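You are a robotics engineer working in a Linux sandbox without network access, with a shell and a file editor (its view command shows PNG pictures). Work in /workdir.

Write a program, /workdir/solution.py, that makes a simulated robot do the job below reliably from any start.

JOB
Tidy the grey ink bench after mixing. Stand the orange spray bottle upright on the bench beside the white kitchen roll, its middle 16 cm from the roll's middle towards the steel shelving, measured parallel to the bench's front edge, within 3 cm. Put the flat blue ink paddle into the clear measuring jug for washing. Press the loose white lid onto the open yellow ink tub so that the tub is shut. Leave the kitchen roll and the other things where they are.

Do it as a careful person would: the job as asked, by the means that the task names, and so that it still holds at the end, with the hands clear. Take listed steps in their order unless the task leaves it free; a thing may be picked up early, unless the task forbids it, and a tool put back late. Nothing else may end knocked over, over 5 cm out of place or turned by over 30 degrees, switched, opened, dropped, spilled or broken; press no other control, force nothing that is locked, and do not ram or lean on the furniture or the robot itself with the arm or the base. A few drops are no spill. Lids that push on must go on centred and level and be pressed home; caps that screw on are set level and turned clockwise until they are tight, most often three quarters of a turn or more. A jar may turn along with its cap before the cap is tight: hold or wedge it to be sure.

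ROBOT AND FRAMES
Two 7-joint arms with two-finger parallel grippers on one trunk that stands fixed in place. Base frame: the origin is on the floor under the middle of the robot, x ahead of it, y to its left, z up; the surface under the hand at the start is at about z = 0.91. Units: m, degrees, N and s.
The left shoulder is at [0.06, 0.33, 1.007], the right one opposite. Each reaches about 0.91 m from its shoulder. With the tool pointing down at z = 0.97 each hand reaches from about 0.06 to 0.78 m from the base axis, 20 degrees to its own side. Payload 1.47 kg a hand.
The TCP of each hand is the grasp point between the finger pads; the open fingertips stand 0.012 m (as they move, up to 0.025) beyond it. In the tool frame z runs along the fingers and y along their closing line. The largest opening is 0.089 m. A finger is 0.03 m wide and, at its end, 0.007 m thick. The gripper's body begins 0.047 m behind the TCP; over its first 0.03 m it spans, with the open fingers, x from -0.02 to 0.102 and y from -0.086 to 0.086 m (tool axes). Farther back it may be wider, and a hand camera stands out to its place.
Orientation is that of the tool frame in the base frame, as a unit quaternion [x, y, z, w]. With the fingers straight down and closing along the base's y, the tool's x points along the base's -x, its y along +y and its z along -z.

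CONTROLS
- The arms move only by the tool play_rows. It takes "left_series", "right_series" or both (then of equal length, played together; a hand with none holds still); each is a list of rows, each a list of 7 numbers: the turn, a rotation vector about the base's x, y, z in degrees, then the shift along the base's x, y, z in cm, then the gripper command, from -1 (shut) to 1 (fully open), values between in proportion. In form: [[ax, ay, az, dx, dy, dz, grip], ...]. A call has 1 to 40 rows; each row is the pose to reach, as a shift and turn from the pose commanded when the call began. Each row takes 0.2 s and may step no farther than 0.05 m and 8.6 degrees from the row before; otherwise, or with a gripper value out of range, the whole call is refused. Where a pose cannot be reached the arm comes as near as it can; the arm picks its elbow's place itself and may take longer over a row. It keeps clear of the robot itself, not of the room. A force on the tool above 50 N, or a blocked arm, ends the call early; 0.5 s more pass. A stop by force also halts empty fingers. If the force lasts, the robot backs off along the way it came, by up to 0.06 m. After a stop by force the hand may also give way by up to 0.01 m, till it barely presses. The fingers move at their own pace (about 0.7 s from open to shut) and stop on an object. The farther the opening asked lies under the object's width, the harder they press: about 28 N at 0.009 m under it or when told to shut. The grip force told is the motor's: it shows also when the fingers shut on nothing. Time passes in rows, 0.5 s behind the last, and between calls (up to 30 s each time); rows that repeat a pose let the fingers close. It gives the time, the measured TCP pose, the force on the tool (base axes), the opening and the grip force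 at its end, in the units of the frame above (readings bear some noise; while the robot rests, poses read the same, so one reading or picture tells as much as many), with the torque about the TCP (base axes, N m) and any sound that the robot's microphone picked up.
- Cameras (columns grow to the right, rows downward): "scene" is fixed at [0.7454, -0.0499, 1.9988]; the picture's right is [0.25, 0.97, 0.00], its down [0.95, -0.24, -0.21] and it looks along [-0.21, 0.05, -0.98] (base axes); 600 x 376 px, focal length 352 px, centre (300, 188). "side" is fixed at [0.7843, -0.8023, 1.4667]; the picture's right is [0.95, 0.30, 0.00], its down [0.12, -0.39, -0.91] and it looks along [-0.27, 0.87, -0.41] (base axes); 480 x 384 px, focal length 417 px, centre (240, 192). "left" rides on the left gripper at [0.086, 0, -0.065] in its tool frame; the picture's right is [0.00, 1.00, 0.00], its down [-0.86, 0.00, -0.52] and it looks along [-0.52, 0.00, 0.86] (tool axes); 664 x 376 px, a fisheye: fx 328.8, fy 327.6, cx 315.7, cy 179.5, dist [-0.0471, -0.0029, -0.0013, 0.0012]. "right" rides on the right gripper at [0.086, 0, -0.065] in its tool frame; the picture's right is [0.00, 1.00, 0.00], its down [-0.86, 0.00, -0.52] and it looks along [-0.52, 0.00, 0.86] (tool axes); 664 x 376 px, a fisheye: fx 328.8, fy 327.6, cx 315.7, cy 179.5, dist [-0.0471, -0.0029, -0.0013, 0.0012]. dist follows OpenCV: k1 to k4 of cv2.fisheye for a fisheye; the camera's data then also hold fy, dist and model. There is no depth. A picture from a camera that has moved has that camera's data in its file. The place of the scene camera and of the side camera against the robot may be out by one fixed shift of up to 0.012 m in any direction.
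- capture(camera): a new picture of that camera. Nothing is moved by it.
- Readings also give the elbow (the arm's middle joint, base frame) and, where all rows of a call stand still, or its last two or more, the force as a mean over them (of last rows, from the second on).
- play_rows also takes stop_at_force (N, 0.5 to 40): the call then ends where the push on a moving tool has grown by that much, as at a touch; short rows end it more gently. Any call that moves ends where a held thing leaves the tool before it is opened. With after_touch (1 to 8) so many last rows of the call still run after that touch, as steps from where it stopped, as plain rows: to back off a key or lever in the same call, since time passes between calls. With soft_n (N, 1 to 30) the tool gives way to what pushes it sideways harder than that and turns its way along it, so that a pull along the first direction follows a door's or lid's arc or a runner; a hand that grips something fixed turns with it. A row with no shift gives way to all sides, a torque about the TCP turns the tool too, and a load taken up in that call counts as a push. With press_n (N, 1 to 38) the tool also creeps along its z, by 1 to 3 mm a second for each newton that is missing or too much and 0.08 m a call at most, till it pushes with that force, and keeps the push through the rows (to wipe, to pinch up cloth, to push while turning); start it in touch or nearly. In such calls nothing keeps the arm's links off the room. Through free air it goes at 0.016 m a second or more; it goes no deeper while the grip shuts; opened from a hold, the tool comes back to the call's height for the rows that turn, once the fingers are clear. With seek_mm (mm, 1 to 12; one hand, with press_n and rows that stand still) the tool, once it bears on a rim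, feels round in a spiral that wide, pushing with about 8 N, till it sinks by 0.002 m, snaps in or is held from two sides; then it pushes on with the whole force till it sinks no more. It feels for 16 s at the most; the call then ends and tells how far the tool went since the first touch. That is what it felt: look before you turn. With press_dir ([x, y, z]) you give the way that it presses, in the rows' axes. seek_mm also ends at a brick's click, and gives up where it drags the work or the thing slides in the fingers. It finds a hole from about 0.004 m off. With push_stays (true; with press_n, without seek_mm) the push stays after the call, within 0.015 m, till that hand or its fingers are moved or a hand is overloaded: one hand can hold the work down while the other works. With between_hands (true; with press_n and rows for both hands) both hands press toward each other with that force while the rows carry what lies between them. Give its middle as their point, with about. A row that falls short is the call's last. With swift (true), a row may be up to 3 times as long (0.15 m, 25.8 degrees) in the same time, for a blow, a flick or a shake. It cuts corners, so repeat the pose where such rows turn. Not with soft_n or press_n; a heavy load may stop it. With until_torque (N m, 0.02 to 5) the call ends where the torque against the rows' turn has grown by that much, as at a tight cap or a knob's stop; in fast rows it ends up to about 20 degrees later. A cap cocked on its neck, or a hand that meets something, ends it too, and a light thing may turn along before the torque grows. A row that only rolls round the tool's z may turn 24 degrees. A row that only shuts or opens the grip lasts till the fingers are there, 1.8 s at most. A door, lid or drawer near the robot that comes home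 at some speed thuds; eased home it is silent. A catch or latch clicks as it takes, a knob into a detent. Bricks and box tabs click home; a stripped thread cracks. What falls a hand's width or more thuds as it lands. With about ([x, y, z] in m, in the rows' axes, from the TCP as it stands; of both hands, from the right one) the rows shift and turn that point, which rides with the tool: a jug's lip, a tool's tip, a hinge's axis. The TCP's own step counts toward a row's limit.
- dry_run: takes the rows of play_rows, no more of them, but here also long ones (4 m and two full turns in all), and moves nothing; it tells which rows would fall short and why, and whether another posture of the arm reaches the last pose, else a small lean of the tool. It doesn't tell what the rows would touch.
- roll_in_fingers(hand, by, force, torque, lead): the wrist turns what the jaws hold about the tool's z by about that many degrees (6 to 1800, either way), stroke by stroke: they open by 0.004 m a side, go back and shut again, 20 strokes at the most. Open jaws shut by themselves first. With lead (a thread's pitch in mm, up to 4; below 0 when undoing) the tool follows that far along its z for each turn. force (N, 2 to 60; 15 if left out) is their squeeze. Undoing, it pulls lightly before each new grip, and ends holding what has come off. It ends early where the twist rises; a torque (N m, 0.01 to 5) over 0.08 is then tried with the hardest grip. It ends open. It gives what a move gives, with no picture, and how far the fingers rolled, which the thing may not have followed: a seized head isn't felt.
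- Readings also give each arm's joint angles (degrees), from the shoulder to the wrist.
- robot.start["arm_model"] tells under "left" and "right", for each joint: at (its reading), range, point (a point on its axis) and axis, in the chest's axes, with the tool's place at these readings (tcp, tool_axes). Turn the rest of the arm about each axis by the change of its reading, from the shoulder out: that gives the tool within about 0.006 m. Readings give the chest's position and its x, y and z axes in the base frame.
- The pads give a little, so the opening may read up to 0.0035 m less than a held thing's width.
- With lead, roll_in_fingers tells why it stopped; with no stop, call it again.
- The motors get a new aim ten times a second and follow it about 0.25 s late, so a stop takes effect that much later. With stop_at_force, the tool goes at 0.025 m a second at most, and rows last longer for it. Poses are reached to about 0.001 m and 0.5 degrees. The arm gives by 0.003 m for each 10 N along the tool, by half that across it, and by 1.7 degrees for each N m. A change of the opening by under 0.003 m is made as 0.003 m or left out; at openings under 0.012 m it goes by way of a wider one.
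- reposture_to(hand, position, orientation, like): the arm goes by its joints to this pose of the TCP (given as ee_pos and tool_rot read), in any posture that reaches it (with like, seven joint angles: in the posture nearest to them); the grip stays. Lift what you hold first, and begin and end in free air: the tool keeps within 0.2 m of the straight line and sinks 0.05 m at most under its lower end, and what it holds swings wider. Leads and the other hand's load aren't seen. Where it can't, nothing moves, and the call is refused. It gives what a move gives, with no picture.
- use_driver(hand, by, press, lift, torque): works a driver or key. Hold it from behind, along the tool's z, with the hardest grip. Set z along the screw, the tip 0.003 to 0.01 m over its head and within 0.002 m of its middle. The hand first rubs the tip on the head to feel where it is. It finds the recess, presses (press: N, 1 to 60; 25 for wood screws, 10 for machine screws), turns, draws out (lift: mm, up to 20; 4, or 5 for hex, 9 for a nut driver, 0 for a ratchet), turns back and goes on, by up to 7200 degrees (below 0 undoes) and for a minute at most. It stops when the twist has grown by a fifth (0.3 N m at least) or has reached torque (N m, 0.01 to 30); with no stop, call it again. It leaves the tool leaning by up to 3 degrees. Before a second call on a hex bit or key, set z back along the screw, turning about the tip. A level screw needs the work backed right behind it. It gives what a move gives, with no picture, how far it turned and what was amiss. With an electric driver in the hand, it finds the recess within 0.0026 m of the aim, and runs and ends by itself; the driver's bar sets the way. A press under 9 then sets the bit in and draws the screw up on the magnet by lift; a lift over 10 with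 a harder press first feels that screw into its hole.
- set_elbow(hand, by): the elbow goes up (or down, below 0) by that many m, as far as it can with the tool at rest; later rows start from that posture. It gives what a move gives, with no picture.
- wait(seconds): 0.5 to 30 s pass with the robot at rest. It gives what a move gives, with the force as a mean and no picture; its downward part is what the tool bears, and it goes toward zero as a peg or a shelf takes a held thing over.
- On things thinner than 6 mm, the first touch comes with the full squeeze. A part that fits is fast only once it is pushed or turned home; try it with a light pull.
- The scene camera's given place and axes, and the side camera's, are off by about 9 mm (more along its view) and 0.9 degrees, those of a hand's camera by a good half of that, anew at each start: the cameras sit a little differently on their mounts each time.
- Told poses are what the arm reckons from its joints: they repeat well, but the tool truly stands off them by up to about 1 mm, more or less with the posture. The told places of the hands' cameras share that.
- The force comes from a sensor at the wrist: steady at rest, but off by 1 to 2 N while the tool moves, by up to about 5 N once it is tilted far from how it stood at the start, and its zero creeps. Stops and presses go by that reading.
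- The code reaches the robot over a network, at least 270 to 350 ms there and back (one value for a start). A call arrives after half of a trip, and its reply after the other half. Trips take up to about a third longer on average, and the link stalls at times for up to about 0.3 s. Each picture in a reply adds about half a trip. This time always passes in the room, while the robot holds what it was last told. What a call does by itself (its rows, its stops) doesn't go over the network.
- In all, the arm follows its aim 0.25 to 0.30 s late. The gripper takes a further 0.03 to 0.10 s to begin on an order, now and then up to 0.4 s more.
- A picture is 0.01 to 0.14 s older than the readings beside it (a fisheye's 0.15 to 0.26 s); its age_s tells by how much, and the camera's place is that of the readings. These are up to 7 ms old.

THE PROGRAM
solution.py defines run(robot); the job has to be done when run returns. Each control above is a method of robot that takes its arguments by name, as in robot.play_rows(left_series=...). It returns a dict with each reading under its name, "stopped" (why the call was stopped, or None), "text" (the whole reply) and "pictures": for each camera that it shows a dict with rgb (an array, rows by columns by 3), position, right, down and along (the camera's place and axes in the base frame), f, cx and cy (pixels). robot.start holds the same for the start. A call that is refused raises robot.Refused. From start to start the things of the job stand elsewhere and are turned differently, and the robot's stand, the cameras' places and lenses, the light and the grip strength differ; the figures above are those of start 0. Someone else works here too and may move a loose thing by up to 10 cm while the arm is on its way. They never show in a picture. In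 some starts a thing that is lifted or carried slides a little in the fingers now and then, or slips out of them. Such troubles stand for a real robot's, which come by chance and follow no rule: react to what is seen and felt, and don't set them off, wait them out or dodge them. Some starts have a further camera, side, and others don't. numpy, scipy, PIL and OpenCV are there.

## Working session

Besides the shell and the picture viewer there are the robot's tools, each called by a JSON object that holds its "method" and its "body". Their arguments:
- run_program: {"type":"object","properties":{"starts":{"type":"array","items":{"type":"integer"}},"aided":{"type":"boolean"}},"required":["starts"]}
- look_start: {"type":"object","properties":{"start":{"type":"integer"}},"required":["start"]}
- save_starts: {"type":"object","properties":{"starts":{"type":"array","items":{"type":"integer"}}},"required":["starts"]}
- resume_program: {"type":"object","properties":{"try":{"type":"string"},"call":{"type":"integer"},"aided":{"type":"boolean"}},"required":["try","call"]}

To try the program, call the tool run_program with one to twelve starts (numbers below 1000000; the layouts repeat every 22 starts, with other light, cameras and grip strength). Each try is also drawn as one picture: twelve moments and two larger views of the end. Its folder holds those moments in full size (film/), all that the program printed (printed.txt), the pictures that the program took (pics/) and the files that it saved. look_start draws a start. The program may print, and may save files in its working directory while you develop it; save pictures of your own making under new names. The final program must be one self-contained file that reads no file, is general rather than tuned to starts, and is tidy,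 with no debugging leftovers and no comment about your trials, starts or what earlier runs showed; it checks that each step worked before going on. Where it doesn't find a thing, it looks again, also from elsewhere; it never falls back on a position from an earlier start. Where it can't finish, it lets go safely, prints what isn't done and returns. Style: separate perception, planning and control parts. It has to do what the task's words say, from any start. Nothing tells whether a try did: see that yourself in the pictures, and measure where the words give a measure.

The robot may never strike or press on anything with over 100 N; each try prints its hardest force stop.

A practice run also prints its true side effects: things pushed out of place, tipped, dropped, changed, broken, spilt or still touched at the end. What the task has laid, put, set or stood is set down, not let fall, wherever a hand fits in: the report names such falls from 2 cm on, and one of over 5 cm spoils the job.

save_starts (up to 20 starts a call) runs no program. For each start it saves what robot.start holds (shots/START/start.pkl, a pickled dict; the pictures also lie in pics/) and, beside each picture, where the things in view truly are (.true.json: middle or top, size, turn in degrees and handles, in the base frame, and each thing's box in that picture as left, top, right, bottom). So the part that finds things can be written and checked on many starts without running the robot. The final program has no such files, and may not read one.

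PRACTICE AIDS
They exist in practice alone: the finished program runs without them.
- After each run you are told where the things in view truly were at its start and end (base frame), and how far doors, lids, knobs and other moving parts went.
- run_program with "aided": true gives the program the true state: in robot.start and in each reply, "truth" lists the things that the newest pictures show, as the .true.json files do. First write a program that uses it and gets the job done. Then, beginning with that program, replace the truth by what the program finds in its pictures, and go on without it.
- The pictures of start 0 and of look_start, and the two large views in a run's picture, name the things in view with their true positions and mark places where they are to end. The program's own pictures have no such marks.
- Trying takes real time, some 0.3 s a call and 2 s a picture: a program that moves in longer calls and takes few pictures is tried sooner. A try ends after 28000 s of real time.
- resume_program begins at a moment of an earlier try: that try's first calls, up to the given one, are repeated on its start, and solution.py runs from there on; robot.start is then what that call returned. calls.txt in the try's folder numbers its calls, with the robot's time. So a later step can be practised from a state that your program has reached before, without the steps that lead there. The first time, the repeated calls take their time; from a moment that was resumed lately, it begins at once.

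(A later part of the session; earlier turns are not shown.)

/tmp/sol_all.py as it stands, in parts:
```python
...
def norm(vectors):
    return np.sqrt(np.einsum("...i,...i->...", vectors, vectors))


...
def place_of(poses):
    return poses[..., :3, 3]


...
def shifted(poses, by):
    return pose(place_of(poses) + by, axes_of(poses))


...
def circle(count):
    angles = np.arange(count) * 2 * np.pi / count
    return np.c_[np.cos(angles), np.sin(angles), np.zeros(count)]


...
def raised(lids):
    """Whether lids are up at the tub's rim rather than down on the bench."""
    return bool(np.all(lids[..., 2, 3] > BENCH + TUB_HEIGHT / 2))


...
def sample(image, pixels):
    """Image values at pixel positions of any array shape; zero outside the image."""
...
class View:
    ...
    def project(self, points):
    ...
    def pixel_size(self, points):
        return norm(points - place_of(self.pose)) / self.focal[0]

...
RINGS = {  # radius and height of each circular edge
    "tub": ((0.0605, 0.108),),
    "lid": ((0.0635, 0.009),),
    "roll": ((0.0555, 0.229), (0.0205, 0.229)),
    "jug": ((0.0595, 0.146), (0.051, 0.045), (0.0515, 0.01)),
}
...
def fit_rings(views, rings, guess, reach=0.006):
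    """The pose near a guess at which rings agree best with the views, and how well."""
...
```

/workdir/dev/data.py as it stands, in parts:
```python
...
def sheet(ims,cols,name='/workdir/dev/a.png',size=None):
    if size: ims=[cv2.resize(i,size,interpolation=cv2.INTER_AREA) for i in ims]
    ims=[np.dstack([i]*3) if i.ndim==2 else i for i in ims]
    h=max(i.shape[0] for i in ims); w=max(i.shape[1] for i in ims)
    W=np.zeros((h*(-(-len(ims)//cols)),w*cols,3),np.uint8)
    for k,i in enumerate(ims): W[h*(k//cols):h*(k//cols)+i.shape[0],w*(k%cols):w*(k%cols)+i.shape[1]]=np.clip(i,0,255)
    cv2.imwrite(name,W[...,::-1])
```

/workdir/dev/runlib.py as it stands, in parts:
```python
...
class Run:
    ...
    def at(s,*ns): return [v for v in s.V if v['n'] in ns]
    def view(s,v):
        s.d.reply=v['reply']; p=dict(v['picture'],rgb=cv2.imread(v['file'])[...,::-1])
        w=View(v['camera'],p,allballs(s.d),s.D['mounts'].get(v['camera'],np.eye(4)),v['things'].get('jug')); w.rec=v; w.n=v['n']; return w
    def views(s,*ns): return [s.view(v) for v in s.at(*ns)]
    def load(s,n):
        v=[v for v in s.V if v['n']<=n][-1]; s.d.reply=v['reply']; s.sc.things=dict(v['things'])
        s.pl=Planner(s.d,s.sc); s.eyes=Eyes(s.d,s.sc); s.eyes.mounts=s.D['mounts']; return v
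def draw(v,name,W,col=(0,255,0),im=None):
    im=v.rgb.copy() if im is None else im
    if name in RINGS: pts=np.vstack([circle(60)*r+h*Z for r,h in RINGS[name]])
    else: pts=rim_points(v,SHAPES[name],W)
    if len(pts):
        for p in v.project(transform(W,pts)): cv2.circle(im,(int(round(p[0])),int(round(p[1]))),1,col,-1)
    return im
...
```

```bash
cd /workdir; cat src/p2c_lid.py src/p3a_state.py; cat dev/tail.py dev/runlib.py dev/lg.sh dev/ed.py
```

```text
# ----- The lid is wider than a gripper opens, so both hands clamp it between them -----

CLAMP_OPENING = 0.045     # half open, the two fingers of a hand cradle the lid's edge
CLAMP_RADIUS = 0.0748     # from the lid's middle to a TCP when its fingers touch
WIDE = 0.086              # the same where the hands come and go
CLAMP_HEIGHT = fingertip_reach(CLAMP_OPENING) + 0.0012
CARRY_HEIGHT = TUB_HEIGHT + 0.018
SLIDE_COST = 4.0


def clamp_pose(hand, lids, radius=CLAMP_RADIUS):
    """A hand's pose at the edge of lids whose x axes point to the left hand."""
    outward = SIDE[hand] * X
    return lids @ pose(radius * outward + CLAMP_HEIGHT * Z, axes_from(-Z, outward))


def finger_poses(places):
    """Tool poses that point straight down with shut fingertips on a place, variously turned."""
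    return pose(places + fingertip_reach(0) * Z,
                about(Z, np.arange(0, 360, 30) * DEG) @ axes_from(-Z, X))


class Clamp(NamedTuple):
    """Where the lid is taken up and where the tub stands, both turned as the hands are."""
    lid: np.ndarray
    tub: np.ndarray


class Lidding:
    """Plans how the lid gets onto the tub, if need be after being slid to a freer place."""

    def __init__(self, planner):
        self.planner, self.scene = planner, planner.scene

    def legs(self, hand, clamp):
        """One hand's way down to the lid, up, across to the tub, and down and away."""
        beside, leaving = (clamp_pose(hand, end, WIDE) for end in clamp)
        aloft = [at_height(end, CARRY_HEIGHT) for end in clamp]
        below = ("tub",) if raised(clamp.lid) else ()
        stages = [
            (line(shifted(beside, 0.09 * Z), beside, 3), below),
            (clamp_pose(hand, line(clamp.lid, aloft[0], 3)), below),
            (clamp_pose(hand, line(*aloft, 6)), ("tub",)),
            (line(shifted(leaving, 0.09 * Z), shifted(leaving, 0.19 * Z), 4), ("tub",))]
        return [Leg(paths, CLAMP_OPENING, ("lid", *skip), low=True, alone=True)
                for paths, skip in stages]

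    def costs(self, clamps, starts=None):
        """Costs of alternative clamps, for the arms in these postures or in their usual ones."""
        total, bodies = 0, []
        for hand in HANDS:
            legs = self.legs(hand, clamps)
            joints = starts[hand] if starts else self.planner.postures(hand, legs[0].paths[:, 0])
            whole = legs[0]._replace(paths=np.concatenate([leg.paths for leg in legs], 1))
            bodies.append(self.planner.body(
                hand, self.planner.arms[hand].follow(joints, whole.paths)[0], whole))
            for leg in legs:
                joints, cost = self.planner.rate(hand, joints, leg)
                total = total + cost / 4
        (left, sizes), (right, _) = bodies
        links = slice(-len(LINK_BALLS), None)
        apart = np.minimum(*((norm(arm[:, :, links, None] - other[:, :, None]) - sizes[links, None]
                              - sizes).min((1, 2, 3)) for arm, other in ((left, right), (right, left))))
        carried = line(*(at_height(end, CARRY_HEIGHT) for end in clamps), 8)
        total += crowding(apart, 0.012) + crowding(room_for("lid", carried, self.scene, ("tub",)).min(1), 0.005)
        return np.where(total < BLOCKED / 4, total, BLOCKED)

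    def free_headings(self, places, height=0.0):
        """For places on the bench, all ways of turning the clamp that leave the hands free."""
        poses = pose(places[:, None], about(Z, np.arange(-15, 196, 15) * DEG))
        flat = shifted(poses.reshape(-1, 4, 4), height * Z)
        free = [self.planner.plausible(hand, clamp_pose(hand, flat, WIDE), CLAMP_OPENING, ("lid",))
                for hand in HANDS]
        return poses.reshape(-1, 4, 4)[free[0] & free[1]]

    def slides(self):
        """Places to which the lid can be slid in a straight line."""
        here = place_of(self.scene.things["lid"])
        places = here + np.vstack([circle(12) * length for length in (0.03, 0.06, 0.1, 0.14)])
        room = room_for("lid", line(pose(here), pose(places), 8), self.scene).min(1)
        least = min(0.01, room_for("lid", pose(here), self.scene))
        return places[(room >= least) & (self.scene.inset(places) > LID_RADIUS + 0.02)]

    def best_clamp(self, lids, starts=None):
        """The cost of the best clamp that begins at one of these poses, and that clamp."""
        tubs = self.free_headings(place_of(self.scene.things["tub"])[None], TUB_HEIGHT)
        first, last = np.nonzero(lids[:, :3, 0] @ tubs[:, :3, 0].T > np.cos(80 * DEG))
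        tried = self.planner.random.permutation(len(first))[:400]
        if not len(tried):
            return BLOCKED, None
        clamps = Clamp(lids[first[tried]], tubs[last[tried]])
        turned = 1 - (clamps.lid[:, :3, 0] * clamps.tub[:, :3, 0]).sum(1)
        slid = norm(place_of(clamps.lid - self.scene.things["lid"]))
        costs = self.costs(clamps, starts) + 12 * slid + 2 * turned
        return costs.min(), Clamp(*(end[costs.argmin()] for end in clamps))

    def clamp(self):
        """The best clamp; its lid may lie elsewhere than the lid does now."""
        lid = self.scene.things["lid"]
        cost, clamp = self.best_clamp(self.free_headings(place_of(lid)[None]))
        if cost > 1.75 * SLIDE_COST and not raised(lid):
            other_cost, other = self.best_clamp(self.free_headings(self.slides()))
            if other_cost + SLIDE_COST < cost:
                return other
        if cost >= BLOCKED:
            raise Setback("the hands cannot get round the lid")
        return clamp

    def onward(self):
        """The clamp that brings the lid from the hands to the tub, if there is one."""
        starts = {hand: self.planner.state.joints(hand) for hand in HANDS}
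        cost, clamp = self.best_clamp(self.scene.things["lid"][None], starts)
        return clamp if cost < BLOCKED else None

    def way_to_clamp(self, hand, clamp):
        legs = self.legs(hand, clamp)
        above = shifted(clamp_pose(hand, clamp.lid, WIDE), 0.09 * Z)
        return self.planner.route(hand, above, then=legs, tries=320).path

    def best_finger(self, start, end):
        """The hand, and its tool poses, for pushing down on the lid from start to end."""
        choices = []
        for hand in HANDS:
            tools = finger_poses(start)
            joints = self.planner.postures(hand, tools)
            leg = self.finger_leg(tools, end - start)._replace(alone=True)
            choices.append((hand, options(tools).best(4, self.planner.rate(hand, joints, leg)[1])))
        hand, tools = min(choices, key=lambda choice: choice[1].costs.min(initial=BLOCKED))
        if not len(tools.poses):
            raise Setback("no hand can push down on the lid")
        return hand, tools.poses

    def finger_leg(self, tools, slide):
        ends = shifted(tools, slide)
        stages = (shifted(tools, 0.05 * Z), tools, ends, shifted(ends, 0.05 * Z))
        paths = np.concatenate([line(*stage, 3) for stage in zip(stages, stages[1:])], 1)
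        return Leg(paths, 0.0, ("lid", "tub") if raised(tools) else ("lid",), low=True)

    def way_to_finger(self, hand, tools, slide):
        return self.planner.route(hand, shifted(tools, 0.05 * Z), then=[self.finger_leg(tools, slide)]).path


# =============================================================================
# Control: the robot's readings and its motions
# =============================================================================

GIVE = 0.0004        # how far the hands close in on the lid for each newton that is missing
SQUEEZE = 17.0       # the force with which both hands clamp the lid


class Driver:
    """Plays tool paths on the robot and keeps its latest readings."""

    def __init__(self, robot):
        self.robot, self.reply = robot, robot.start
        self.arms = {hand: Arm(hand, robot.start) for hand in HANDS}
        self.asked = {hand: OPEN for hand in HANDS}
        self.zeros = {hand: np.zeros(3) for hand in HANDS}
        self.span = WIDE    # how far from the middle of a clamped lid the hands are told to be
        self.snaps = 0      # how often a snap has been heard

    def pose(self, hand):
        axes = Rotation.from_quat(self.reply[f"{hand}_tool_rot"]).as_matrix()
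        return pose(self.reply[f"{hand}_ee_pos"], axes)

    def joints(self, hand):
        return np.array(self.reply[f"{hand}_joint angles"]) * DEG

    def opening(self, hand):
        return self.reply[f"{hand}_gripper_width"]

    def force(self, hand):
        """The force on a tool, beyond what it read when last tared."""
        return self.reply.get(f"{hand}_mean force", self.reply[f"{hand}_force"]) - self.zeros[hand]

    def balls(self, hand):
        centres, radii = self.arms[hand].balls(self.joints(hand)[None], self.opening(hand))
        return centres[0], radii

    def picture(self, camera):
        return self.robot.capture(camera=camera)["pictures"][camera]

    def tare(self):
        self.reply = self.robot.wait(seconds=0.5)
        self.zeros = {hand: self.zeros[hand] + self.force(hand) for hand in HANDS}

    def rows(self, hand, start, path):
        turns = rotation_vector(axes_of(path) @ axes_of(start).T) / DEG
        shifts = (place_of(path) - place_of(start)) * 100
        grips = np.full(len(path), 2 * self.asked[hand] / OPEN - 1)
        return np.c_[turns, shifts, grips].tolist()

    @staticmethod
    def subdivided(paths, pace):
        """The hands' paths with poses put in between, so that no row is too long."""
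        counts = 1
        for path in paths.values():
            moves = inverse(path[:-1]) @ path[1:]
            size = np.maximum(norm(place_of(moves)) / 0.04,
                              norm(rotation_vector(axes_of(moves))) / (7.5 * DEG))
            counts = np.maximum(counts, np.ceil(size / pace).astype(int))
        return {hand: np.concatenate([path[:1], *map(line, path[:-1], path[1:], counts)])
                for hand, path in paths.items()}

    def play(self, paths, pace=1.0, starts=None, **options):
        """Move the hands along their paths; tells whether they got to the end. The
        starts are the poses last commanded, where a load keeps the tools from them."""
        starts = starts or {hand: self.pose(hand) for hand in paths}
        paths = self.subdivided({hand: np.concatenate([starts[hand][None], path.reshape(-1, 4, 4)])
                                 for hand, path in paths.items()}, pace)
        steps = np.arange(1, len(next(iter(paths.values()))))
        for part in np.array_split(steps, -(-len(steps) // 40)):
            series = {f"{hand}_series": self.rows(hand, path[part[0] - 1], path[part])
                      for hand, path in paths.items()}
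            self.reply = self.robot.play_rows(**series, **options)
            self.snaps += "snap" in str(self.reply.get("heard"))
            if self.reply["stopped"] or any("out of reach" in key for key in self.reply):
                return False
        return True

    def move(self, paths, pace=1.0, **options):
        if not self.play(paths, pace, **options):
            raise Setback(f"a move was cut short: {self.reply['stopped'] or 'out of reach'}")

    def grip(self, hand, opening):
        if opening != self.asked[hand]:
            self.asked[hand] = opening
            self.play({hand: self.pose(hand)})

    def touch(self, hand, expected, force=3.0, beyond=0.015):
        """Lower the tool until it meets something at about the expected pose; tells
        whether it did."""
        start = self.pose(hand)
        near = shifted(expected, min(0.006, start[2, 3] - expected[2, 3]) * Z)
        if self.play({hand: near}, 0.12, stop_at_force=2 * force):
            self.play({hand: shifted(expected, -beyond * Z)}, 0.03, stop_at_force=force)
        return "force" in (self.reply["stopped"] or "")

    def press(self, hand, force, slide=0 * Z):
        """Push along the fingers, moving on sideways if asked."""
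        steps = 6 + int(norm(slide) / 0.004)
        start = self.pose(hand)
        self.play({hand: line(start, shifted(start, slide), steps)}, press_n=force)

    def squeeze(self):
        """The force with which the hands press on what is between them."""
        outward = unit(place_of(self.pose("left") - self.pose("right")))
        return outward @ (self.force("left") - self.force("right")) / 2

    def borne(self):
        """The force with which both tools together are pushed upwards."""
        return sum(self.force(hand)[2] for hand in HANDS)

    def clamped(self):
        """The pose of a lid between the hands, and how far the hands are from its middle."""
        left, right = (place_of(self.pose(hand)) for hand in HANDS)
        return (pose((left + right) / 2 - CLAMP_HEIGHT * Z, axes_from(Z, left - right)),
                norm(left - right) / 2)

    def carry(self, goal, pace=0.5, span=None):
        """Move both hands as if they took a lid straight to a goal; tells whether they got
        there. They end at that span, or else at the one that should give the right squeeze."""
        lid, radius = self.clamped()
        yielded = (radius - self.span) * lid[:3, 0]
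        starts = {hand: shifted(self.pose(hand), -SIDE[hand] * yielded) for hand in HANDS}
        self.span = span or self.span - np.clip(GIVE * (SQUEEZE - self.squeeze()), -0.0025, 0.0025)
        lids = line(lid, goal, 1 + int(norm(rotation_vector(axes_of(inverse(lid) @ goal))) / 0.1))
        arrived = self.play({hand: clamp_pose(hand, lids, self.span) for hand in HANDS}, pace, starts)
        if self.reply["stopped"]:
            self.span = self.clamped()[1]
        return arrived


# ---- dev only ----
import time, pickle, traceback
np.set_printoptions(precision=4, suppress=True, linewidth=200)
_N={'small spray bottle':'bottle','blue ink paddle':'paddle','measuring jug':'jug','yellow ink tub':'tub','yellow ink tub lid':'lid','kitchen roll':'roll','scrubbing brush':'brush'}
_T={}; _L=open('log.txt','w'); _V=[]; _S={'n':0,'d':None,'depth':0}
def _log(*a):
    print('%3d %6.1f'%(_S['n'],_S['d'].reply['time_s'] if _S['d'] else 0),' '*_S['depth'],*a,file=_L,flush=True)
class _Spy:
    def __init__(s,r): s._r=r; s.start=r.start; s.Refused=r.Refused; s._note(r.start)
    def _note(s,rep):
        for t in rep.get('truth',[]) or []:
            if t['name'] in _N:
                n=_N[t['name']]; c=np.array(t['centre'])
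                if n=='jug': a=t['yaw']*DEG; c=c-0.015*np.array([np.cos(a),np.sin(a),0])
                _T[n]=(c,t['yaw'],t['tilt'],_S['n'])
    def __getattr__(s,k):
        f=getattr(s._r,k)
        def g(**kw):
            rep=f(**kw); _S['n']+=1; s._note(rep)
            ex={q:str(v)[:150] for q,v in rep.items() if q=='heard' or 'reach' in q or (q=='stopped' and v)}
            if ex: _log('   !',k,ex)
            return rep
        return g
def _err(n,W):
    if n not in _T: return ''
    c=transform(W,SHAPES[n].middle[None])[0]
    if n=='jug': c=place_of(W)+0.072*Z
    return 'err%s(age%d)'%(np.round((c-_T[n][0])*1e3,1).tolist(),_S['n']-_T[n][3])
def _pd(p): return '(%.3f %.3f %.3f) yaw%.0f el%.0f'%(*place_of(p),np.arctan2(p[1,0],p[0,0])/DEG,np.arcsin(np.clip(p[2,0],-1,1))/DEG)
def _gd(g): return '(%.3f %.3f %.3f) tilt%.1f cam%+d'%(*place_of(g),np.arcsin(g[0,2])/DEG,np.sign(g[0,0]))
def _wrap(cls,name,after=None,before=None):
    f=getattr(cls,name)
    def g(self,*a,**k):
        if before: _log(name,before(self,*a)); _S['depth']+=1
        t=time.process_time()
        try: r=f(self,*a,**k)
        except Setback as e:
            if before or after: _log(name,'SETBACK',e)
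            raise
        finally:
            if before: _S['depth']-=1
        if after:
            o=after(self,r,*a)
            if o: _log(name,'->',o,'[%.1fs]'%(time.process_time()-t))
        return r
    setattr(cls,name,g)
_view=Eyes.view
def _v(self,camera,picture):
    v=_view(self,camera,picture); v.n=_S['n']
    _V.append(dict(n=_S['n'],camera=camera,picture={k:x for k,x in picture.items() if k!='rgb'},reply={k:x for k,x in self.driver.reply.items() if k not in('pictures','truth','arm_model','text')},truth=dict(_T),things=dict(self.scene.things)))
    return v
Eyes.view=_v
_q=lambda d,h:np.round(d.joints(h)/DEG).astype(int).tolist()
_cert=[]
for _f in('fit_rings','fit_outline'):
    def _mk(f):
        def g(*a,**k):
            r=f(*a,**k); _cert.append(None if r[1] is None else round(float(r[1]),2)); return r
        return g
    globals()[_f]=_mk(globals()[_f])
_chk=Eyes.check; _C={}
def _c(self,views,name,known):
    r=_chk(self,views,name,known); _C[name[:3]]=None if r[1] is None else round(float(r[1]),2); return r
Eyes.check=_c
def _rev(s,r,v,n):
    o='%s %s'%(r,dict(_C)); _C.clear(); return o.replace("'",'')
_wrap(Eyes,'find',lambda s,r,v,names:' '.join('%s %s'%(n,_err(n,s.scene.things[n]) if n in s.scene.things else 'MISSING') for n in names))
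_wrap(Eyes,'review',_rev)
_wrap(Eyes,'measure',lambda s,r,v,n:'%s %s %s %s %s'%(n,r,_cert[-1],_pd(s.scene.things[n]),_err(n,s.scene.things[n])))
_wrap(Eyes,'grasp_seen',lambda s,r,v,h,n,g:'%s %s was %s cert %s %s w%.4f'%(n,_gd(r),_gd(g),_cert[-1],_err(n,s.driver.pose(h)@inverse(r)),s.driver.opening(h))+' true tilt %s'%(_T.get(n,[0]*3)[2],))
_wrap(Transfers,'plan',lambda s,r,n:'%s c%.1f %s'%(r.hand,r.cost,_gd(r.grasp)))
_wrap(Lidding,'clamp',lambda s,r:_pd(r.lid)+' '+_pd(r.tub))
_wrap(Driver,'grip',lambda s,r,h,o:'%s %.4f'%(h,s.opening(h)) if o==0 else None)
_wrap(Driver,'touch',lambda s,r,h,e,*a:'%s dz %.1f F%s %s'%(r,(s.pose(h)-e)[2,3]*1e3,s.force(h),_q(s,h)))
_wrap(Driver,'press',lambda s,r,h,*a:'%s %s F%s'%(r,place_of(s.pose(h)),s.force(h)))
_wrap(Driver,'carry',lambda s,r,*a:None if _S.get('seat') else '%s r%.4f sq%.1f dz%.1f Fz %.1f %.1f'%(_pd(s.clamped()[0]),s.clamped()[1],s.squeeze(),(s.pose('left')-s.pose('right'))[2,3]*1e3,s.force('left')[2],s.force('right')[2]))
_wrap(Worker,'relocate',before=lambda s,n:n)
_wrap(Worker,'tour',before=lambda s:'')
_wrap(Carrier,'pick',before=lambda s,n:n)
_wrap(Carrier,'place',before=lambda s,*a:'')
_wrap(Carrier,'lower',before=lambda s,g:_pd(g))
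for _m in('slide','press','bring','deliver'): _wrap(Closer,_m,before=lambda s,*a:'')
_seat=Closer.seat
def _s2(self,tub):
    _S['seat']=1; n=_S['n']
    try: r=_seat(self,tub)
    finally: _S['seat']=0
    _log('seat',r,'calls',_S['n']-n,'moved',np.round(place_of(self.things['tub']-tub)*1e3,1),_pd(self.things['lid']),'z%.4f'%self.things['lid'][2,3],_err('tub',tub)); return r
Closer.seat=_s2
_mv=Driver.move
def _m2(self,paths,*a,**k):
    pred={h:self.arms[h].follow(self.joints(h),p.reshape(1,-1,4,4))[0][0,-1] for h,p in paths.items() if p.ndim==3 and len(p)>10}
    try: _mv(self,paths,*a,**k)
    finally:
        for h,q in pred.items():
            dq=np.abs(q-self.joints(h)).max()/DEG
            if dq>8: _log('   joints off by %.0f'%dq,h,_q(self,h),np.round(q/DEG).astype(int).tolist())
Driver.move=_m2
def run(robot):
    job=Job(_Spy(robot)); _S['d']=job.worker.driver
    try: job.run()
    except Exception: traceback.print_exc(); _log(traceback.format_exc())
    finally:
        sc=job.worker.scene
        pickle.dump(dict(views=_V,mounts=job.worker.eyes.mounts,room=(sc.front,sc.wall,sc.end),start={k:v for k,v in robot.start.items() if k!='pictures'}),open('dev.pkl','wb'))
        _log('END',{n:_pd(p) for n,p in sc.things.items() if n in('bottle','paddle','lid','roll')},'cpu %.0f'%time.process_time())
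from data import *
class Run:
    def __init__(s,name):
        s.f='/workdir/runs/'+name; s.D=pickle.load(open(s.f+'/dev.pkl','rb')); s.V=s.D['views']
        files=[p for p in sorted(glob.glob(s.f+'/pics/*.png'),key=lambda p:int(os.path.basename(p).split('_')[0])) if not os.path.basename(p).startswith('000')]
        k=0
        for v in s.V:
            if v['n']==0: v['file']=s.f+'/pics/000_%s.png'%v['camera']
            else: v['file']=files[k]; k+=1; assert v['camera'] in v['file']
        r=R(); r.start=dict(s.D['start'],pictures={v['camera']:None for v in s.V}); s.d=Driver(r); s.sc=Scene(); s.sc.front,s.sc.wall,s.sc.end=s.D['room']
    def at(s,*ns): return [v for v in s.V if v['n'] in ns]
    def view(s,v):
        s.d.reply=v['reply']; p=dict(v['picture'],rgb=cv2.imread(v['file'])[...,::-1])
        w=View(v['camera'],p,allballs(s.d),s.D['mounts'].get(v['camera'],np.eye(4)),v['things'].get('jug')); w.rec=v; w.n=v['n']; return w
    def views(s,*ns): return [s.view(v) for v in s.at(*ns)]
    def load(s,n):
        v=[v for v in s.V if v['n']<=n][-1]; s.d.reply=v['reply']; s.sc.things=dict(v['things'])
        s.pl=Planner(s.d,s.sc); s.eyes=Eyes(s.d,s.sc); s.eyes.mounts=s.D['mounts']; return v
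def draw(v,name,W,col=(0,255,0),im=None):
    im=v.rgb.copy() if im is None else im
    if name in RINGS: pts=np.vstack([circle(60)*r+h*Z for r,h in RINGS[name]])
    else: pts=rim_points(v,SHAPES[name],W)
    if len(pts):
        for p in v.project(transform(W,pts)): cv2.circle(im,(int(round(p[0])),int(round(p[1]))),1,col,-1)
    return im
if __name__=='__main__':
    ims=[]
    for a in sys.argv[2:]:
        r,ns=a.split(':'); r=Run(r)
        for v in r.at(*map(int,ns.split(','))):
            im=cv2.imread(v['file'])[...,::-1].copy(); cv2.putText(im,'%d %s'%(v['n'],v['camera']),(5,15),0,0.5,(255,255,0),1); ims.append(im)
    sheet(ims,int(sys.argv[1]))
#!/bin/sh
# compact log: lg.sh run [from to]
awk -v a=${2:-0} -v b=${3:-9999} '$1>=a && $1<=b' /workdir/runs/$1/log.txt | grep -v -e 'review -> (\[\], \[\])' -e 'changed by as much' -e ' relocate [a-z]*$' -e ' place $' | sed -E 's/^ *([0-9]+) +[0-9.]+ /\1/; s/\(age[0-9]*\)//g; s/\[[0-9.]+s\]//; s/ -> / /; s/; the commanded pose.*//; s/0\.([0-9]{3})/.\1/g; s/true tilt/tt/; s/grasp_seen/seen/; s/measure/m/; s/, /,/g' | cut -c1-${W:-170}
import glob
def sub(old, new, count=1):
    hits=[p for p in sorted(glob.glob('/workdir/src/p*.py')) if old in open(p).read()]
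    assert len(hits)==1, (hits, old)
    s=open(hits[0]).read()
    assert count!=1 or s.count(old)==1, ('many', old)
    open(hits[0],'w').write(s.replace(old,new))
def span(first, upto, new):
    hits=[p for p in sorted(glob.glob('/workdir/src/p*.py')) if first in open(p).read()]
    assert len(hits)==1, (hits, first)
    s=open(hits[0]).read(); assert s.count(first)==1
    i=s.index(first); j=len(s) if upto is None else s.index(upto,i+1)
    open(hits[0],'w').write(s[:i]+new+s[j:])
```

```bash
cd /workdir; dev/lg.sh 022_start16 0 110; cd dev; python runlib.py 3 022_start16:24,25,26,27,74,75,76; cat data.py
```

```text
0 tour 
20 find bottle err[2.1,1.9,0.2] paddle err[-0.0,-0.2,-0.5] brush err[-2.6,0.3,0.0] tub err[1.4,0.7,-0.5] roll err[0.2,0.7,0.0] lid err[0.0,0.0,-0.2] jug err[0.8,0.2,0.0] 
20 pick bottle
20  plan left c25.3 (.085 .000 .000) tilt35.0 cam+1 
25  review ([],[roll]) {bot: 0.93,pad: 0.99,bru: 0.9,tub: 0.85,rol: 0.22,lid: 0.82,jug: 0.35} 
25  m bottle True 0.93 (.755 .115 .942) yaw2 el-5 err[0.5,1.3,0.2] 
27  m bottle True 0.95 (.756 .115 .942) yaw1 el-5 err[0.7,1.6,0.2] 
29  m bottle True 0.99 (.756 .115 .942) yaw1 el-5 err[0.7,1.3,0.2] 
30  grip left .0788 
34  seen bottle (.084 -.000 -.000) tilt34.9 cam+1 was (.084 .000 -.001) tilt35.1 cam+1 cert 1.0 err[0.4,0.8,0.2] w.0788 tt 95 
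39  seen bottle (.083 -.001 -.003) tilt43.1 cam+1 was (.084 -.000 -.000) tilt34.9 cam+1 cert 0.98 err[1.3,1.2,1.1] w.0788 tt 103 
39  lower (.575 .308 .942) yaw18 el-5
42   touch True dz 0.9 F[ 0.3  0.  -3.9] [6,9,-9,126,-40,10,55] 
45   seen bottle (.083 -.001 -.004) tilt43.2 cam+1 was (.083 -.001 -.003) tilt43.1 cam+1 cert 0.98 err[0.7,1.5,0.4] w.0788 tt 95 
54  m bottle True 0.97 (.576 .310 .942) yaw18 el-5 err[1.0,1.2,0.2] 
55 pick bottle
55  plan left c6.3 (.085 .000 .003) tilt-5.0 cam+1 
60  review ([],[roll]) {bot: 0.96,pad: 0.84,bru: 0.76,tub: 0.84,rol: 0.11,lid: 0.83,jug: 0.32} 
60  m bottle True 0.96 (.575 .310 .942) yaw18 el-5 err[-0.6,0.9,0.2] 
62  m bottle True 0.9 (.574 .309 .942) yaw18 el-5 err[-1.2,0.2,0.2] 
64  m bottle True 0.84 (.574 .309 .942) yaw18 el-5 err[-1.0,0.4,0.2] 
65  grip left .0792 
69  seen bottle (.085 -.000 .001) tilt8.6 cam+1 was (.085 .000 .003) tilt-4.8 cam+1 cert 1.0 err[0.1,0.9,2.3] w.0792 tt 108 
74  review ([],[paddle,roll]) {pad: 0.58,bru: 0.87,tub: 0.84,rol: 0.21,lid: 0.88,jug: 0.32} 
76   review ([],[roll]) {rol: 0.21} 
76   review ([],[roll]) {rol: 0.21} 
76   find roll MISSING 
76  place SETBACK the roll is not where it was
80 find roll MISSING 
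80 tour 
91 find roll MISSING 
95 find roll MISSING 
95 tour 
106 find roll MISSING 
110 find roll MISSING 
110 tour 
import sys,pickle,glob,time,os
import numpy as np
np.set_printoptions(precision=4,suppress=True,linewidth=190)
def load_src(parts=None):
    g={}
    fs=sorted(glob.glob('/workdir/src/p*.py'))
    src=''.join(open(f).read() for f in fs)
    open('/tmp/sol_all.py','w').write(src)
    sys.path.insert(0,'/tmp'); import sol_all; return sol_all
S=load_src()
globals().update({k:v for k,v in vars(S).items() if not k.startswith('__')})
class R: pass
NAMES={'small spray bottle':'bottle','blue ink paddle':'paddle','measuring jug':'jug','yellow ink tub':'tub','yellow ink tub lid':'lid','kitchen roll':'roll','scrubbing brush':'brush','ink bench worktop':'bench'}
def truths(T):
    T=T.values() if isinstance(T,dict) else T
    o={NAMES[t['name']]:t for t in T if t['name'] in NAMES}
    if 'jug' in o:
        j=o['jug']; a=j['yaw']*DEG; j['axis']=np.array(j['centre'])-0.015*np.array([np.cos(a),np.sin(a),0])
    return o
def allballs(d):
    b=[d.balls(h) for h in HANDS]; return np.vstack([x[0] for x in b]),np.r_[b[0][1],b[1][1]]
def survey(folder,cal=True):
    D=pickle.load(open(folder+'/survey.pkl','rb')); r=R(); r.start=D['start']; d=Driver(r)
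    mf=folder+'/mounts.pkl'; M=pickle.load(open(mf,'rb')) if cal and os.path.exists(mf) else {}
    V=[]
    for c,p in r.start['pictures'].items(): V.append(View(c,p,allballs(d),M.get(c,np.eye(4)))); V[-1].tag='start'
    for t,c,p,st in D['log']:
        d.reply=st; V.append(View(c,p,allballs(d),M.get(c,np.eye(4)))); V[-1].tag=t
    return V,truths(D['truth'])
FOLD=sorted(glob.glob('/workdir/runs/011_*'))+[f'/workdir/runs/010_start{i}' for i in (0,1,3,4,9)]
def sheet(ims,cols,name='/workdir/dev/a.png',size=None):
    if size: ims=[cv2.resize(i,size,interpolation=cv2.INTER_AREA) for i in ims]
    ims=[np.dstack([i]*3) if i.ndim==2 else i for i in ims]
    h=max(i.shape[0] for i in ims); w=max(i.shape[1] for i in ims)
    W=np.zeros((h*(-(-len(ims)//cols)),w*cols,3),np.uint8)
    for k,i in enumerate(ims): W[h*(k//cols):h*(k//cols)+i.shape[0],w*(k%cols):w*(k%cols)+i.shape[1]]=np.clip(i,0,255)
    cv2.imwrite(name,W[...,::-1])
```

```bash
cd /workdir/dev; cat > t1.py <<'E'
from runlib import *
r=Run('022_start16')
print([(v['n'],v['camera']) for v in r.V if v['n']<110])
W=r.at(25)[0]['things']['roll']
ims=[]
for v in r.views(*range(0,26)):
    if v.n==0: continue
    s=fit_rings([v],RINGS['roll'],W,reach=0.0005)[1]
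    im=draw(v,'roll',W); im=(im*(0.5+0.5*v.clear[...,None])).astype(np.uint8)
    cv2.putText(im,'%d %s %.2f'%(v.n,v.camera,s),(5,25),0,0.8,(255,255,0),2); ims.append(im)
sheet(ims,4,size=(498,282))
E
python t1.py
```

```text
[(0, 'scene'), (0, 'right'), (0, 'left'), (0, 'side'), (3, 'left'), (4, 'right'), (7, 'left'), (8, 'right'), (11, 'left'), (12, 'right'), (15, 'left'), (16, 'right'), (19, 'scene'), (20, 'side'), (22, 'scene'), (23, 'right'), (24, 'left'), (25, 'side'), (27, 'left'), (29, 'left'), (32, 'left'), (33, 'scene'), (34, 'side'), (36, 'scene'), (37, 'right'), (38, 'left'), (39, 'side'), (43, 'left'), (44, 'scene'), (45, 'side'), (49, 'scene'), (50, 'side'), (52, 'left'), (54, 'left'), (57, 'scene'), (58, 'right'), (59, 'left'), (60, 'side'), (62, 'left'), (64, 'left'), (67, 'left'), (68, 'scene'), (69, 'side'), (71, 'scene'), (72, 'right'), (73, 'left'), (74, 'side'), (75, 'scene'), (76, 'side'), (77, 'scene'), (78, 'right'), (79, 'left'), (80, 'side'), (82, 'right'), (84, 'right'), (86, 'right'), (88, 'right'), (90, 'scene'), (91, 'side'), (92, 'scene'), (93, 'right'), (94, 'left'), (95, 'side'), (97, 'right'), (99, 'right'), (101, 'right'), (103, 'right'), (105, 'scene'), (106, 'side'), (107, 'scene'), (108, 'right'), (109, 'left')]
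```

View /workdir/dev/a.png

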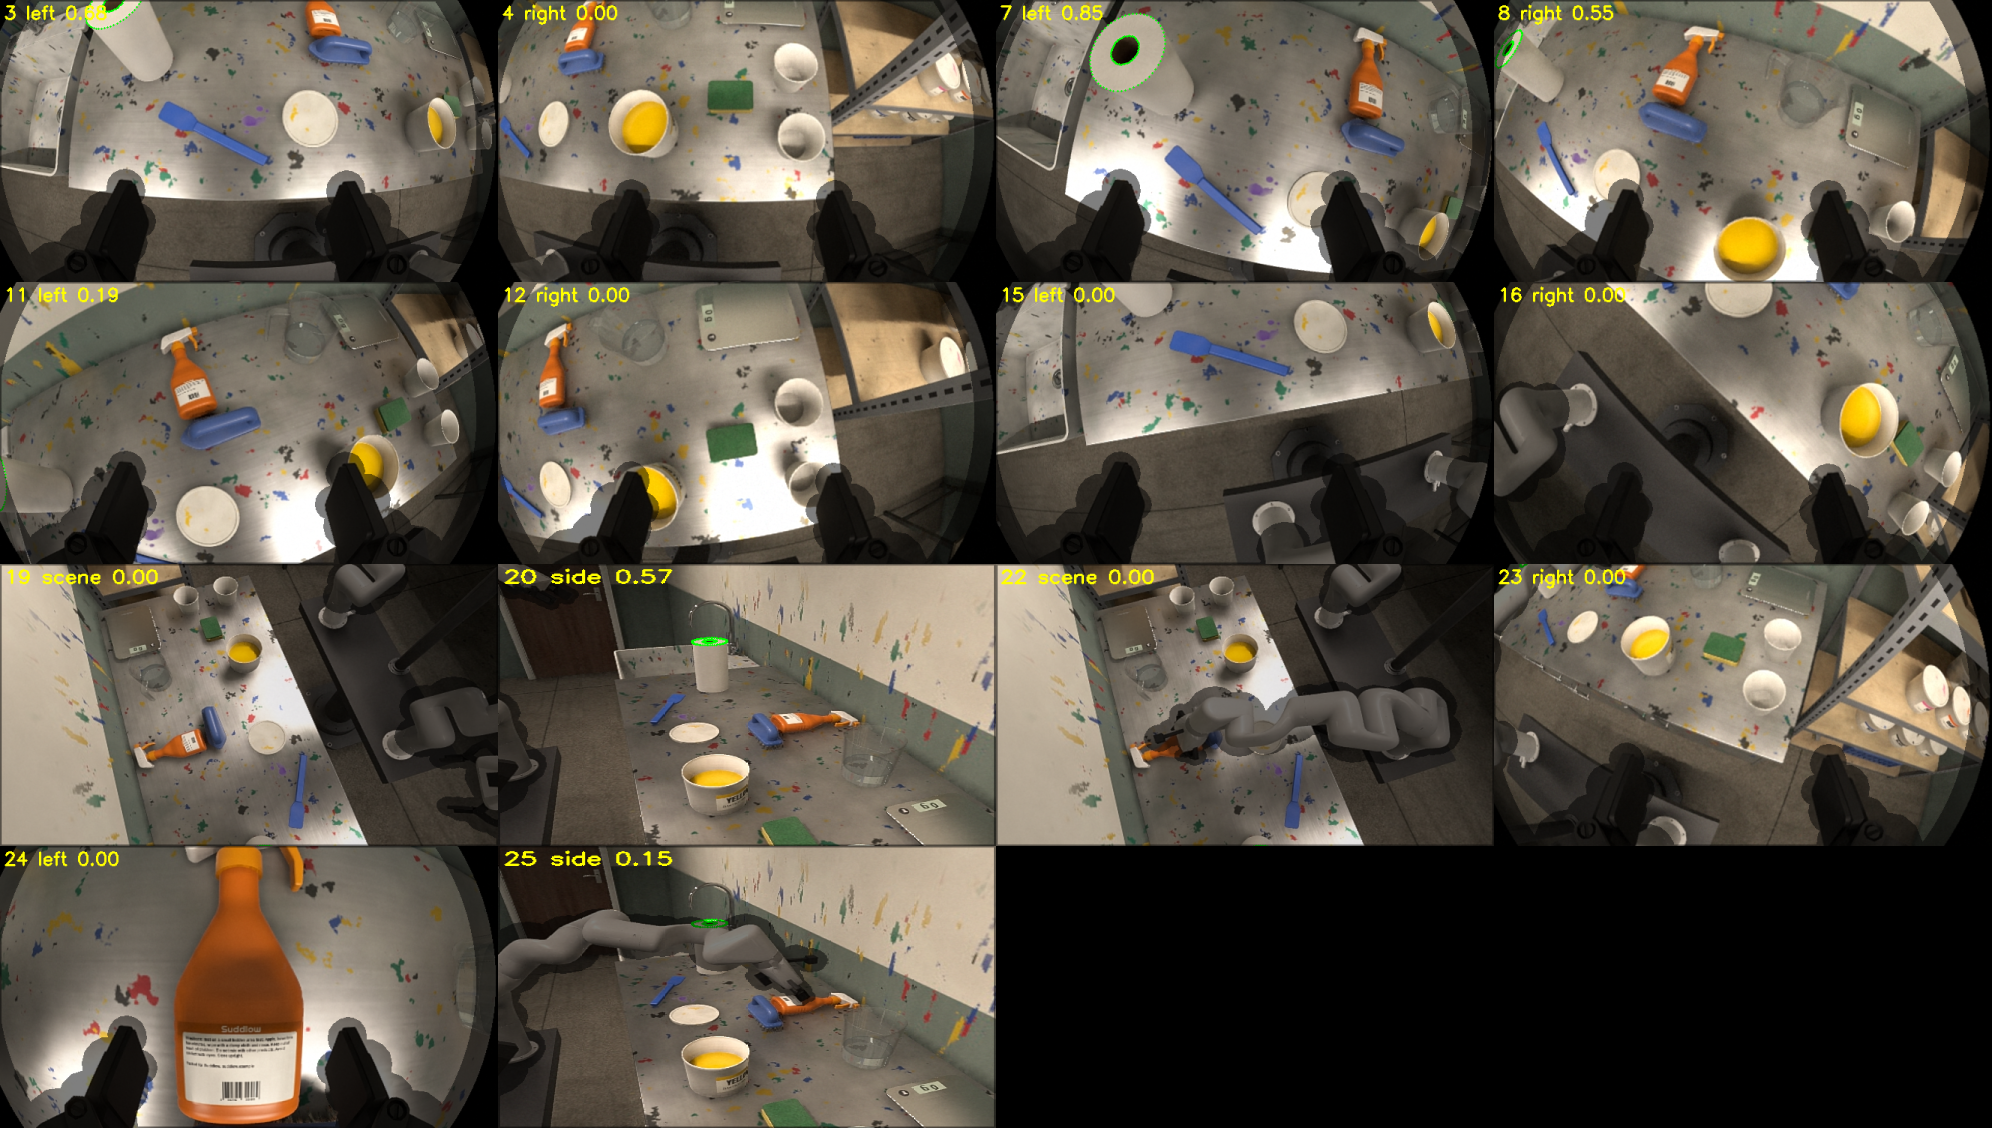

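```bash
cd /workdir/dev; ls ../runs | tr '\n' ' '; cat > t2.py <<'E'
from runlib import *
import itertools
def parts(views,name,W):
    spokes=circle(60); rings=RINGS[name]
    points=np.vstack([spokes*r+h*Z for r,h in rings])+place_of(W); tang=np.tile(np.cross(Z,spokes),(len(rings),1))
    out=[]
    for v in views:
        px=v.project(points); w=np.minimum(0.001/v.pixel_size(points),1.5)
        out.append((w*sample(v.clear,px)).mean())
    return sum(out)
rows=[]; rng=np.random.default_rng(0)
for name in sys.argv[1:]:
    r=Run(name); groups=[]
    for v in r.V:
        if v['n']<=20: continue
        if groups and v['n']==groups[-1][-1]['n']+1: groups[-1].append(v)
        else: groups.append([v])
    groups=[g for g in groups if len(g)>=3 and {'left','right'}<={v['camera'] for v in g}][:14]
    for g in groups:
        g=g[:4]
        views=[r.view(v) for v in g]; th=g[0]['things']
        for noside in (0,1):
            vs=[v for v in views if not(noside and v.camera=='side')]
            if noside and len(vs)==len(views): continue
            for n in RINGS:
                if n not in th or n not in g[0]['truth']: continue
                if 'lid' in th and raised(th['lid']) and n in('lid','tub'): continue
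                if norm((g[-1]['truth'][n][0]-place_of(th[n]))[:2])>0.008: continue
                W,c=fit_rings(vs,RINGS[n],th[n]); s=parts(vs,n,W)
                a=rng.uniform(0,7); F=shifted(th[n],rng.uniform(.03,.1)*np.array([np.cos(a),np.sin(a),0]))
                W2,c2=fit_rings(vs,RINGS[n],F); s2=parts(vs,n,W2)
                rows.append((name,g[0]['n'],noside,n,s,c,s2,c2))
pickle.dump(rows,open('/tmp/t2_%s.pkl'%sys.argv[1],'wb'))
E
(python t2.py 022_start16 022_start4 014_start0 014_start1 014_start2 015_start5 &  python t2.py 022_start9 022_start11 014_start3 015_start6 015_start7 015_start8 015_start10; wait) 2>&1 | tail
```

```text
003_start0 004_start0 005_start0 006_start0 007_start0 008_start0 009_start0 010_start0 010_start1 010_start10 010_start2 010_start3 010_start4 010_start5 010_start6 010_start7 010_start8 010_start9 011_start110 011_start111 011_start112 011_start113 011_start114 011_start115 011_start116 011_start117 011_start118 011_start119 011_start120 012_start0 012_start1 013_start12 013_start2 014_start0 014_start1 014_start2 014_start3 015_start10 015_start11 015_start4 015_start5 015_start6 015_start7 015_start8 015_start9 016_start4 017_start5 018_start5 019_start5 020_start5 021_start5 022_start11 022_start16 022_start4 022_start9 
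```

```bash
cd /workdir/dev; cat > t3.py <<'E'
import pickle,glob,numpy as np
rows=sum([pickle.load(open(f,'rb')) for f in glob.glob('/tmp/t2_*.pkl')],[])
for n in('roll','tub','lid','jug'):
    R=[r for r in rows if r[3]==n]; s,c,s2,c2=np.array([r[4:] for r in R]).T
    print(n,len(R))
    for lo,hi in((0,.05),(.05,.1),(.1,.15),(.15,.2),(.2,.3),(.3,.45),(.45,.8),(.8,9)):
        m=(s>=lo)&(s<hi); m2=(s2>=lo)&(s2<hi)
        raw=c*(s+.15)/(s+1e-9); raw2=c2*(s2+.15)/(s2+1e-9)
        f=lambda x:np.round(np.percentile(x,[0,10,50,100]),2) if len(x) else ''
        print('  seen',lo,hi,m.sum(),'true',f(c[m]),'raw',f(raw[m]),'| false',m2.sum(),f(c2[m2]),'raw',f(raw2[m2]))
    print([ (r[0][4:],r[1],r[2],round(r[4],2),round(r[5],2)) for r in R if r[4]>.2 and r[5]<(.18 if n=='jug' else .5)][:14])
E
python t3.py
```

```text
roll 316
  seen 0 0.05 26 true [0.   0.   0.04 0.22] raw [0.   0.   0.43 0.97] | false 20 [0.   0.   0.   0.05] raw [0.   0.   0.   0.22]
  seen 0.05 0.1 4 true [0.01 0.07 0.23 0.3 ] raw [0.02 0.24 0.77 0.93] | false 5 [0.04 0.04 0.05 0.17] raw [0.13 0.13 0.15 0.46]
  seen 0.1 0.15 1 true [0.11 0.11 0.11 0.11] raw [0.23 0.23 0.23 0.23] | false 3 [0.03 0.03 0.04 0.2 ] raw [0.08 0.08 0.09 0.44]
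  seen 0.15 0.2 0 true  raw  | false 2 [0.14 0.15 0.18 0.23] raw [0.26 0.28 0.35 0.43]
  seen 0.2 0.3 5 true [0.45 0.5  0.57 0.59] raw [0.77 0.81 0.87 0.94] | false 12 [0.04 0.06 0.08 0.17] raw [0.06 0.1  0.14 0.26]
  seen 0.3 0.45 75 true [0.37 0.56 0.62 0.73] raw [0.52 0.79 0.84 0.98] | false 70 [-0.07  0.02  0.08  0.37] raw [-0.1   0.02  0.11  0.52]
  seen 0.45 0.8 52 true [0.11 0.66 0.75 0.79] raw [0.13 0.8  0.92 0.96] | false 61 [-0.06  0.01  0.13  0.29] raw [-0.08  0.01  0.15  0.35]
  seen 0.8 9 153 true [0.11 0.75 0.81 0.88] raw [0.13 0.82 0.91 0.97] | false 143 [-0.05  0.    0.09  0.28] raw [-0.05  0.    0.1   0.32]
[('start3', 73, 0, np.float64(1.83), np.float64(0.31)), ('start3', 73, 1, np.float64(1.48), np.float64(0.29)), ('start6', 22, 0, np.float64(0.36), np.float64(0.37)), ('start6', 36, 0, np.float64(0.39), np.float64(0.39)), ('start6', 64, 0, np.float64(0.4), np.float64(0.39)), ('start6', 78, 0, np.float64(0.4), np.float64(0.39)), ('start6', 119, 0, np.float64(0.62), np.float64(0.11)), ('start6', 119, 1, np.float64(0.62), np.float64(0.11)), ('start7', 71, 0, np.float64(1.06), np.float64(0.19)), ('start7', 71, 1, np.float64(0.92), np.float64(0.11)), ('start4', 22, 1, np.float64(0.21), np.float64(0.45)), ('start2', 74, 0, np.float64(0.32), np.float64(0.38)), ('start5', 102, 0, np.float64(1.32), np.float64(0.4)), ('start5', 102, 1, np.float64(0.98), np.float64(0.31))]
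tub 258
  seen 0 0.05 3 true [0.   0.01 0.03 0.04] raw [0.   0.05 0.23 0.82] | false 3 [0. 0. 0. 0.] raw [0. 0. 0. 0.]
  seen 0.05 0.1 1 true [0.33 0.33 0.33 0.33] raw [0.95 0.95 0.95 0.95] | false 2 [-0.02 -0.02 -0.02 -0.01] raw [-0.08 -0.08 -0.07 -0.05]
  seen 0.1 0.15 0 true  raw  | false 1 [0.11 0.11 0.11 0.11] raw [0.24 0.24 0.24 0.24]
  seen 0.15 0.2 0 true  raw  | false 1 [0.07 0.07 0.07 0.07] raw [0.12 0.12 0.12 0.12]
  seen 0.2 0.3 5 true [0.55 0.55 0.56 0.61] raw [0.85 0.88 0.93 0.96] | false 4 [-0.05 -0.04 -0.    0.08] raw [-0.08 -0.07 -0.    0.12]
  seen 0.3 0.45 11 true [0.57 0.58 0.63 0.7 ] raw [0.78 0.8  0.86 0.98] | false 10 [-0.14 -0.05  0.02  0.34] raw [-0.2  -0.07  0.02  0.48]
  seen 0.45 0.8 40 true [0.61 0.65 0.71 0.81] raw [0.79 0.83 0.88 0.98] | false 39 [-0.06 -0.01  0.08  0.22] raw [-0.07 -0.01  0.09  0.28]
  seen 0.8 9 198 true [0.64 0.74 0.79 0.86] raw [0.75 0.86 0.9  0.96] | false 198 [-0.11 -0.04  0.06  0.36] raw [-0.13 -0.04  0.07  0.43]
[]
lid 260
  seen 0 0.05 0 true  raw  | false 0  raw 
  seen 0.05 0.1 0 true  raw  | false 0  raw 
  seen 0.1 0.15 0 true  raw  | false 0  raw 
  seen 0.15 0.2 0 true  raw  | false 0  raw 
  seen 0.2 0.3 0 true  raw  | false 0  raw 
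  seen 0.3 0.45 15 true [0.57 0.69 0.7  0.72] raw [0.76 0.95 0.97 0.98] | false 11 [-0.02 -0.02  0.07  0.28] raw [-0.03 -0.02  0.1   0.39]
  seen 0.45 0.8 37 true [0.48 0.61 0.78 0.82] raw [0.6  0.77 0.97 0.98] | false 39 [-0.12 -0.03  0.06  0.28] raw [-0.14 -0.04  0.08  0.37]
  seen 0.8 9 208 true [0.36 0.71 0.83 0.92] raw [0.41 0.79 0.93 0.99] | false 210 [-0.06 -0.01  0.05  0.26] raw [-0.07 -0.01  0.06  0.3 ]
[('start3', 22, 0, np.float64(1.03), np.float64(0.37)), ('start3', 73, 0, np.float64(1.04), np.float64(0.36)), ('start3', 128, 0, np.float64(1.3), np.float64(0.49)), ('start10', 73, 1, np.float64(0.61), np.float64(0.48))]
jug 336
  seen 0 0.05 0 true  raw  | false 0  raw 
  seen 0.05 0.1 0 true  raw  | false 0  raw 
  seen 0.1 0.15 0 true  raw  | false 0  raw 
  seen 0.15 0.2 0 true  raw  | false 0  raw 
  seen 0.2 0.3 2 true [0.19 0.2  0.23 0.28] raw [0.31 0.33 0.39 0.47] | false 1 [0.05 0.05 0.05 0.05] raw [0.07 0.07 0.07 0.07]
  seen 0.3 0.45 27 true [0.14 0.25 0.39 0.55] raw [0.19 0.35 0.52 0.8 ] | false 33 [-0.06 -0.03  0.02  0.13] raw [-0.09 -0.05  0.03  0.19]
  seen 0.45 0.8 97 true [0.18 0.24 0.37 0.48] raw [0.22 0.29 0.45 0.62] | false 98 [-0.08 -0.02  0.02  0.15] raw [-0.09 -0.02  0.02  0.18]
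  seen 0.8 9 210 true [0.16 0.23 0.36 0.44] raw [0.19 0.26 0.4  0.52] | false 204 [-0.07 -0.02  0.02  0.11] raw [-0.08 -0.02  0.03  0.13]
[('start4', 92, 0, np.float64(0.82), np.float64(0.16)), ('start4', 92, 1, np.float64(0.4), np.float64(0.14))]
```

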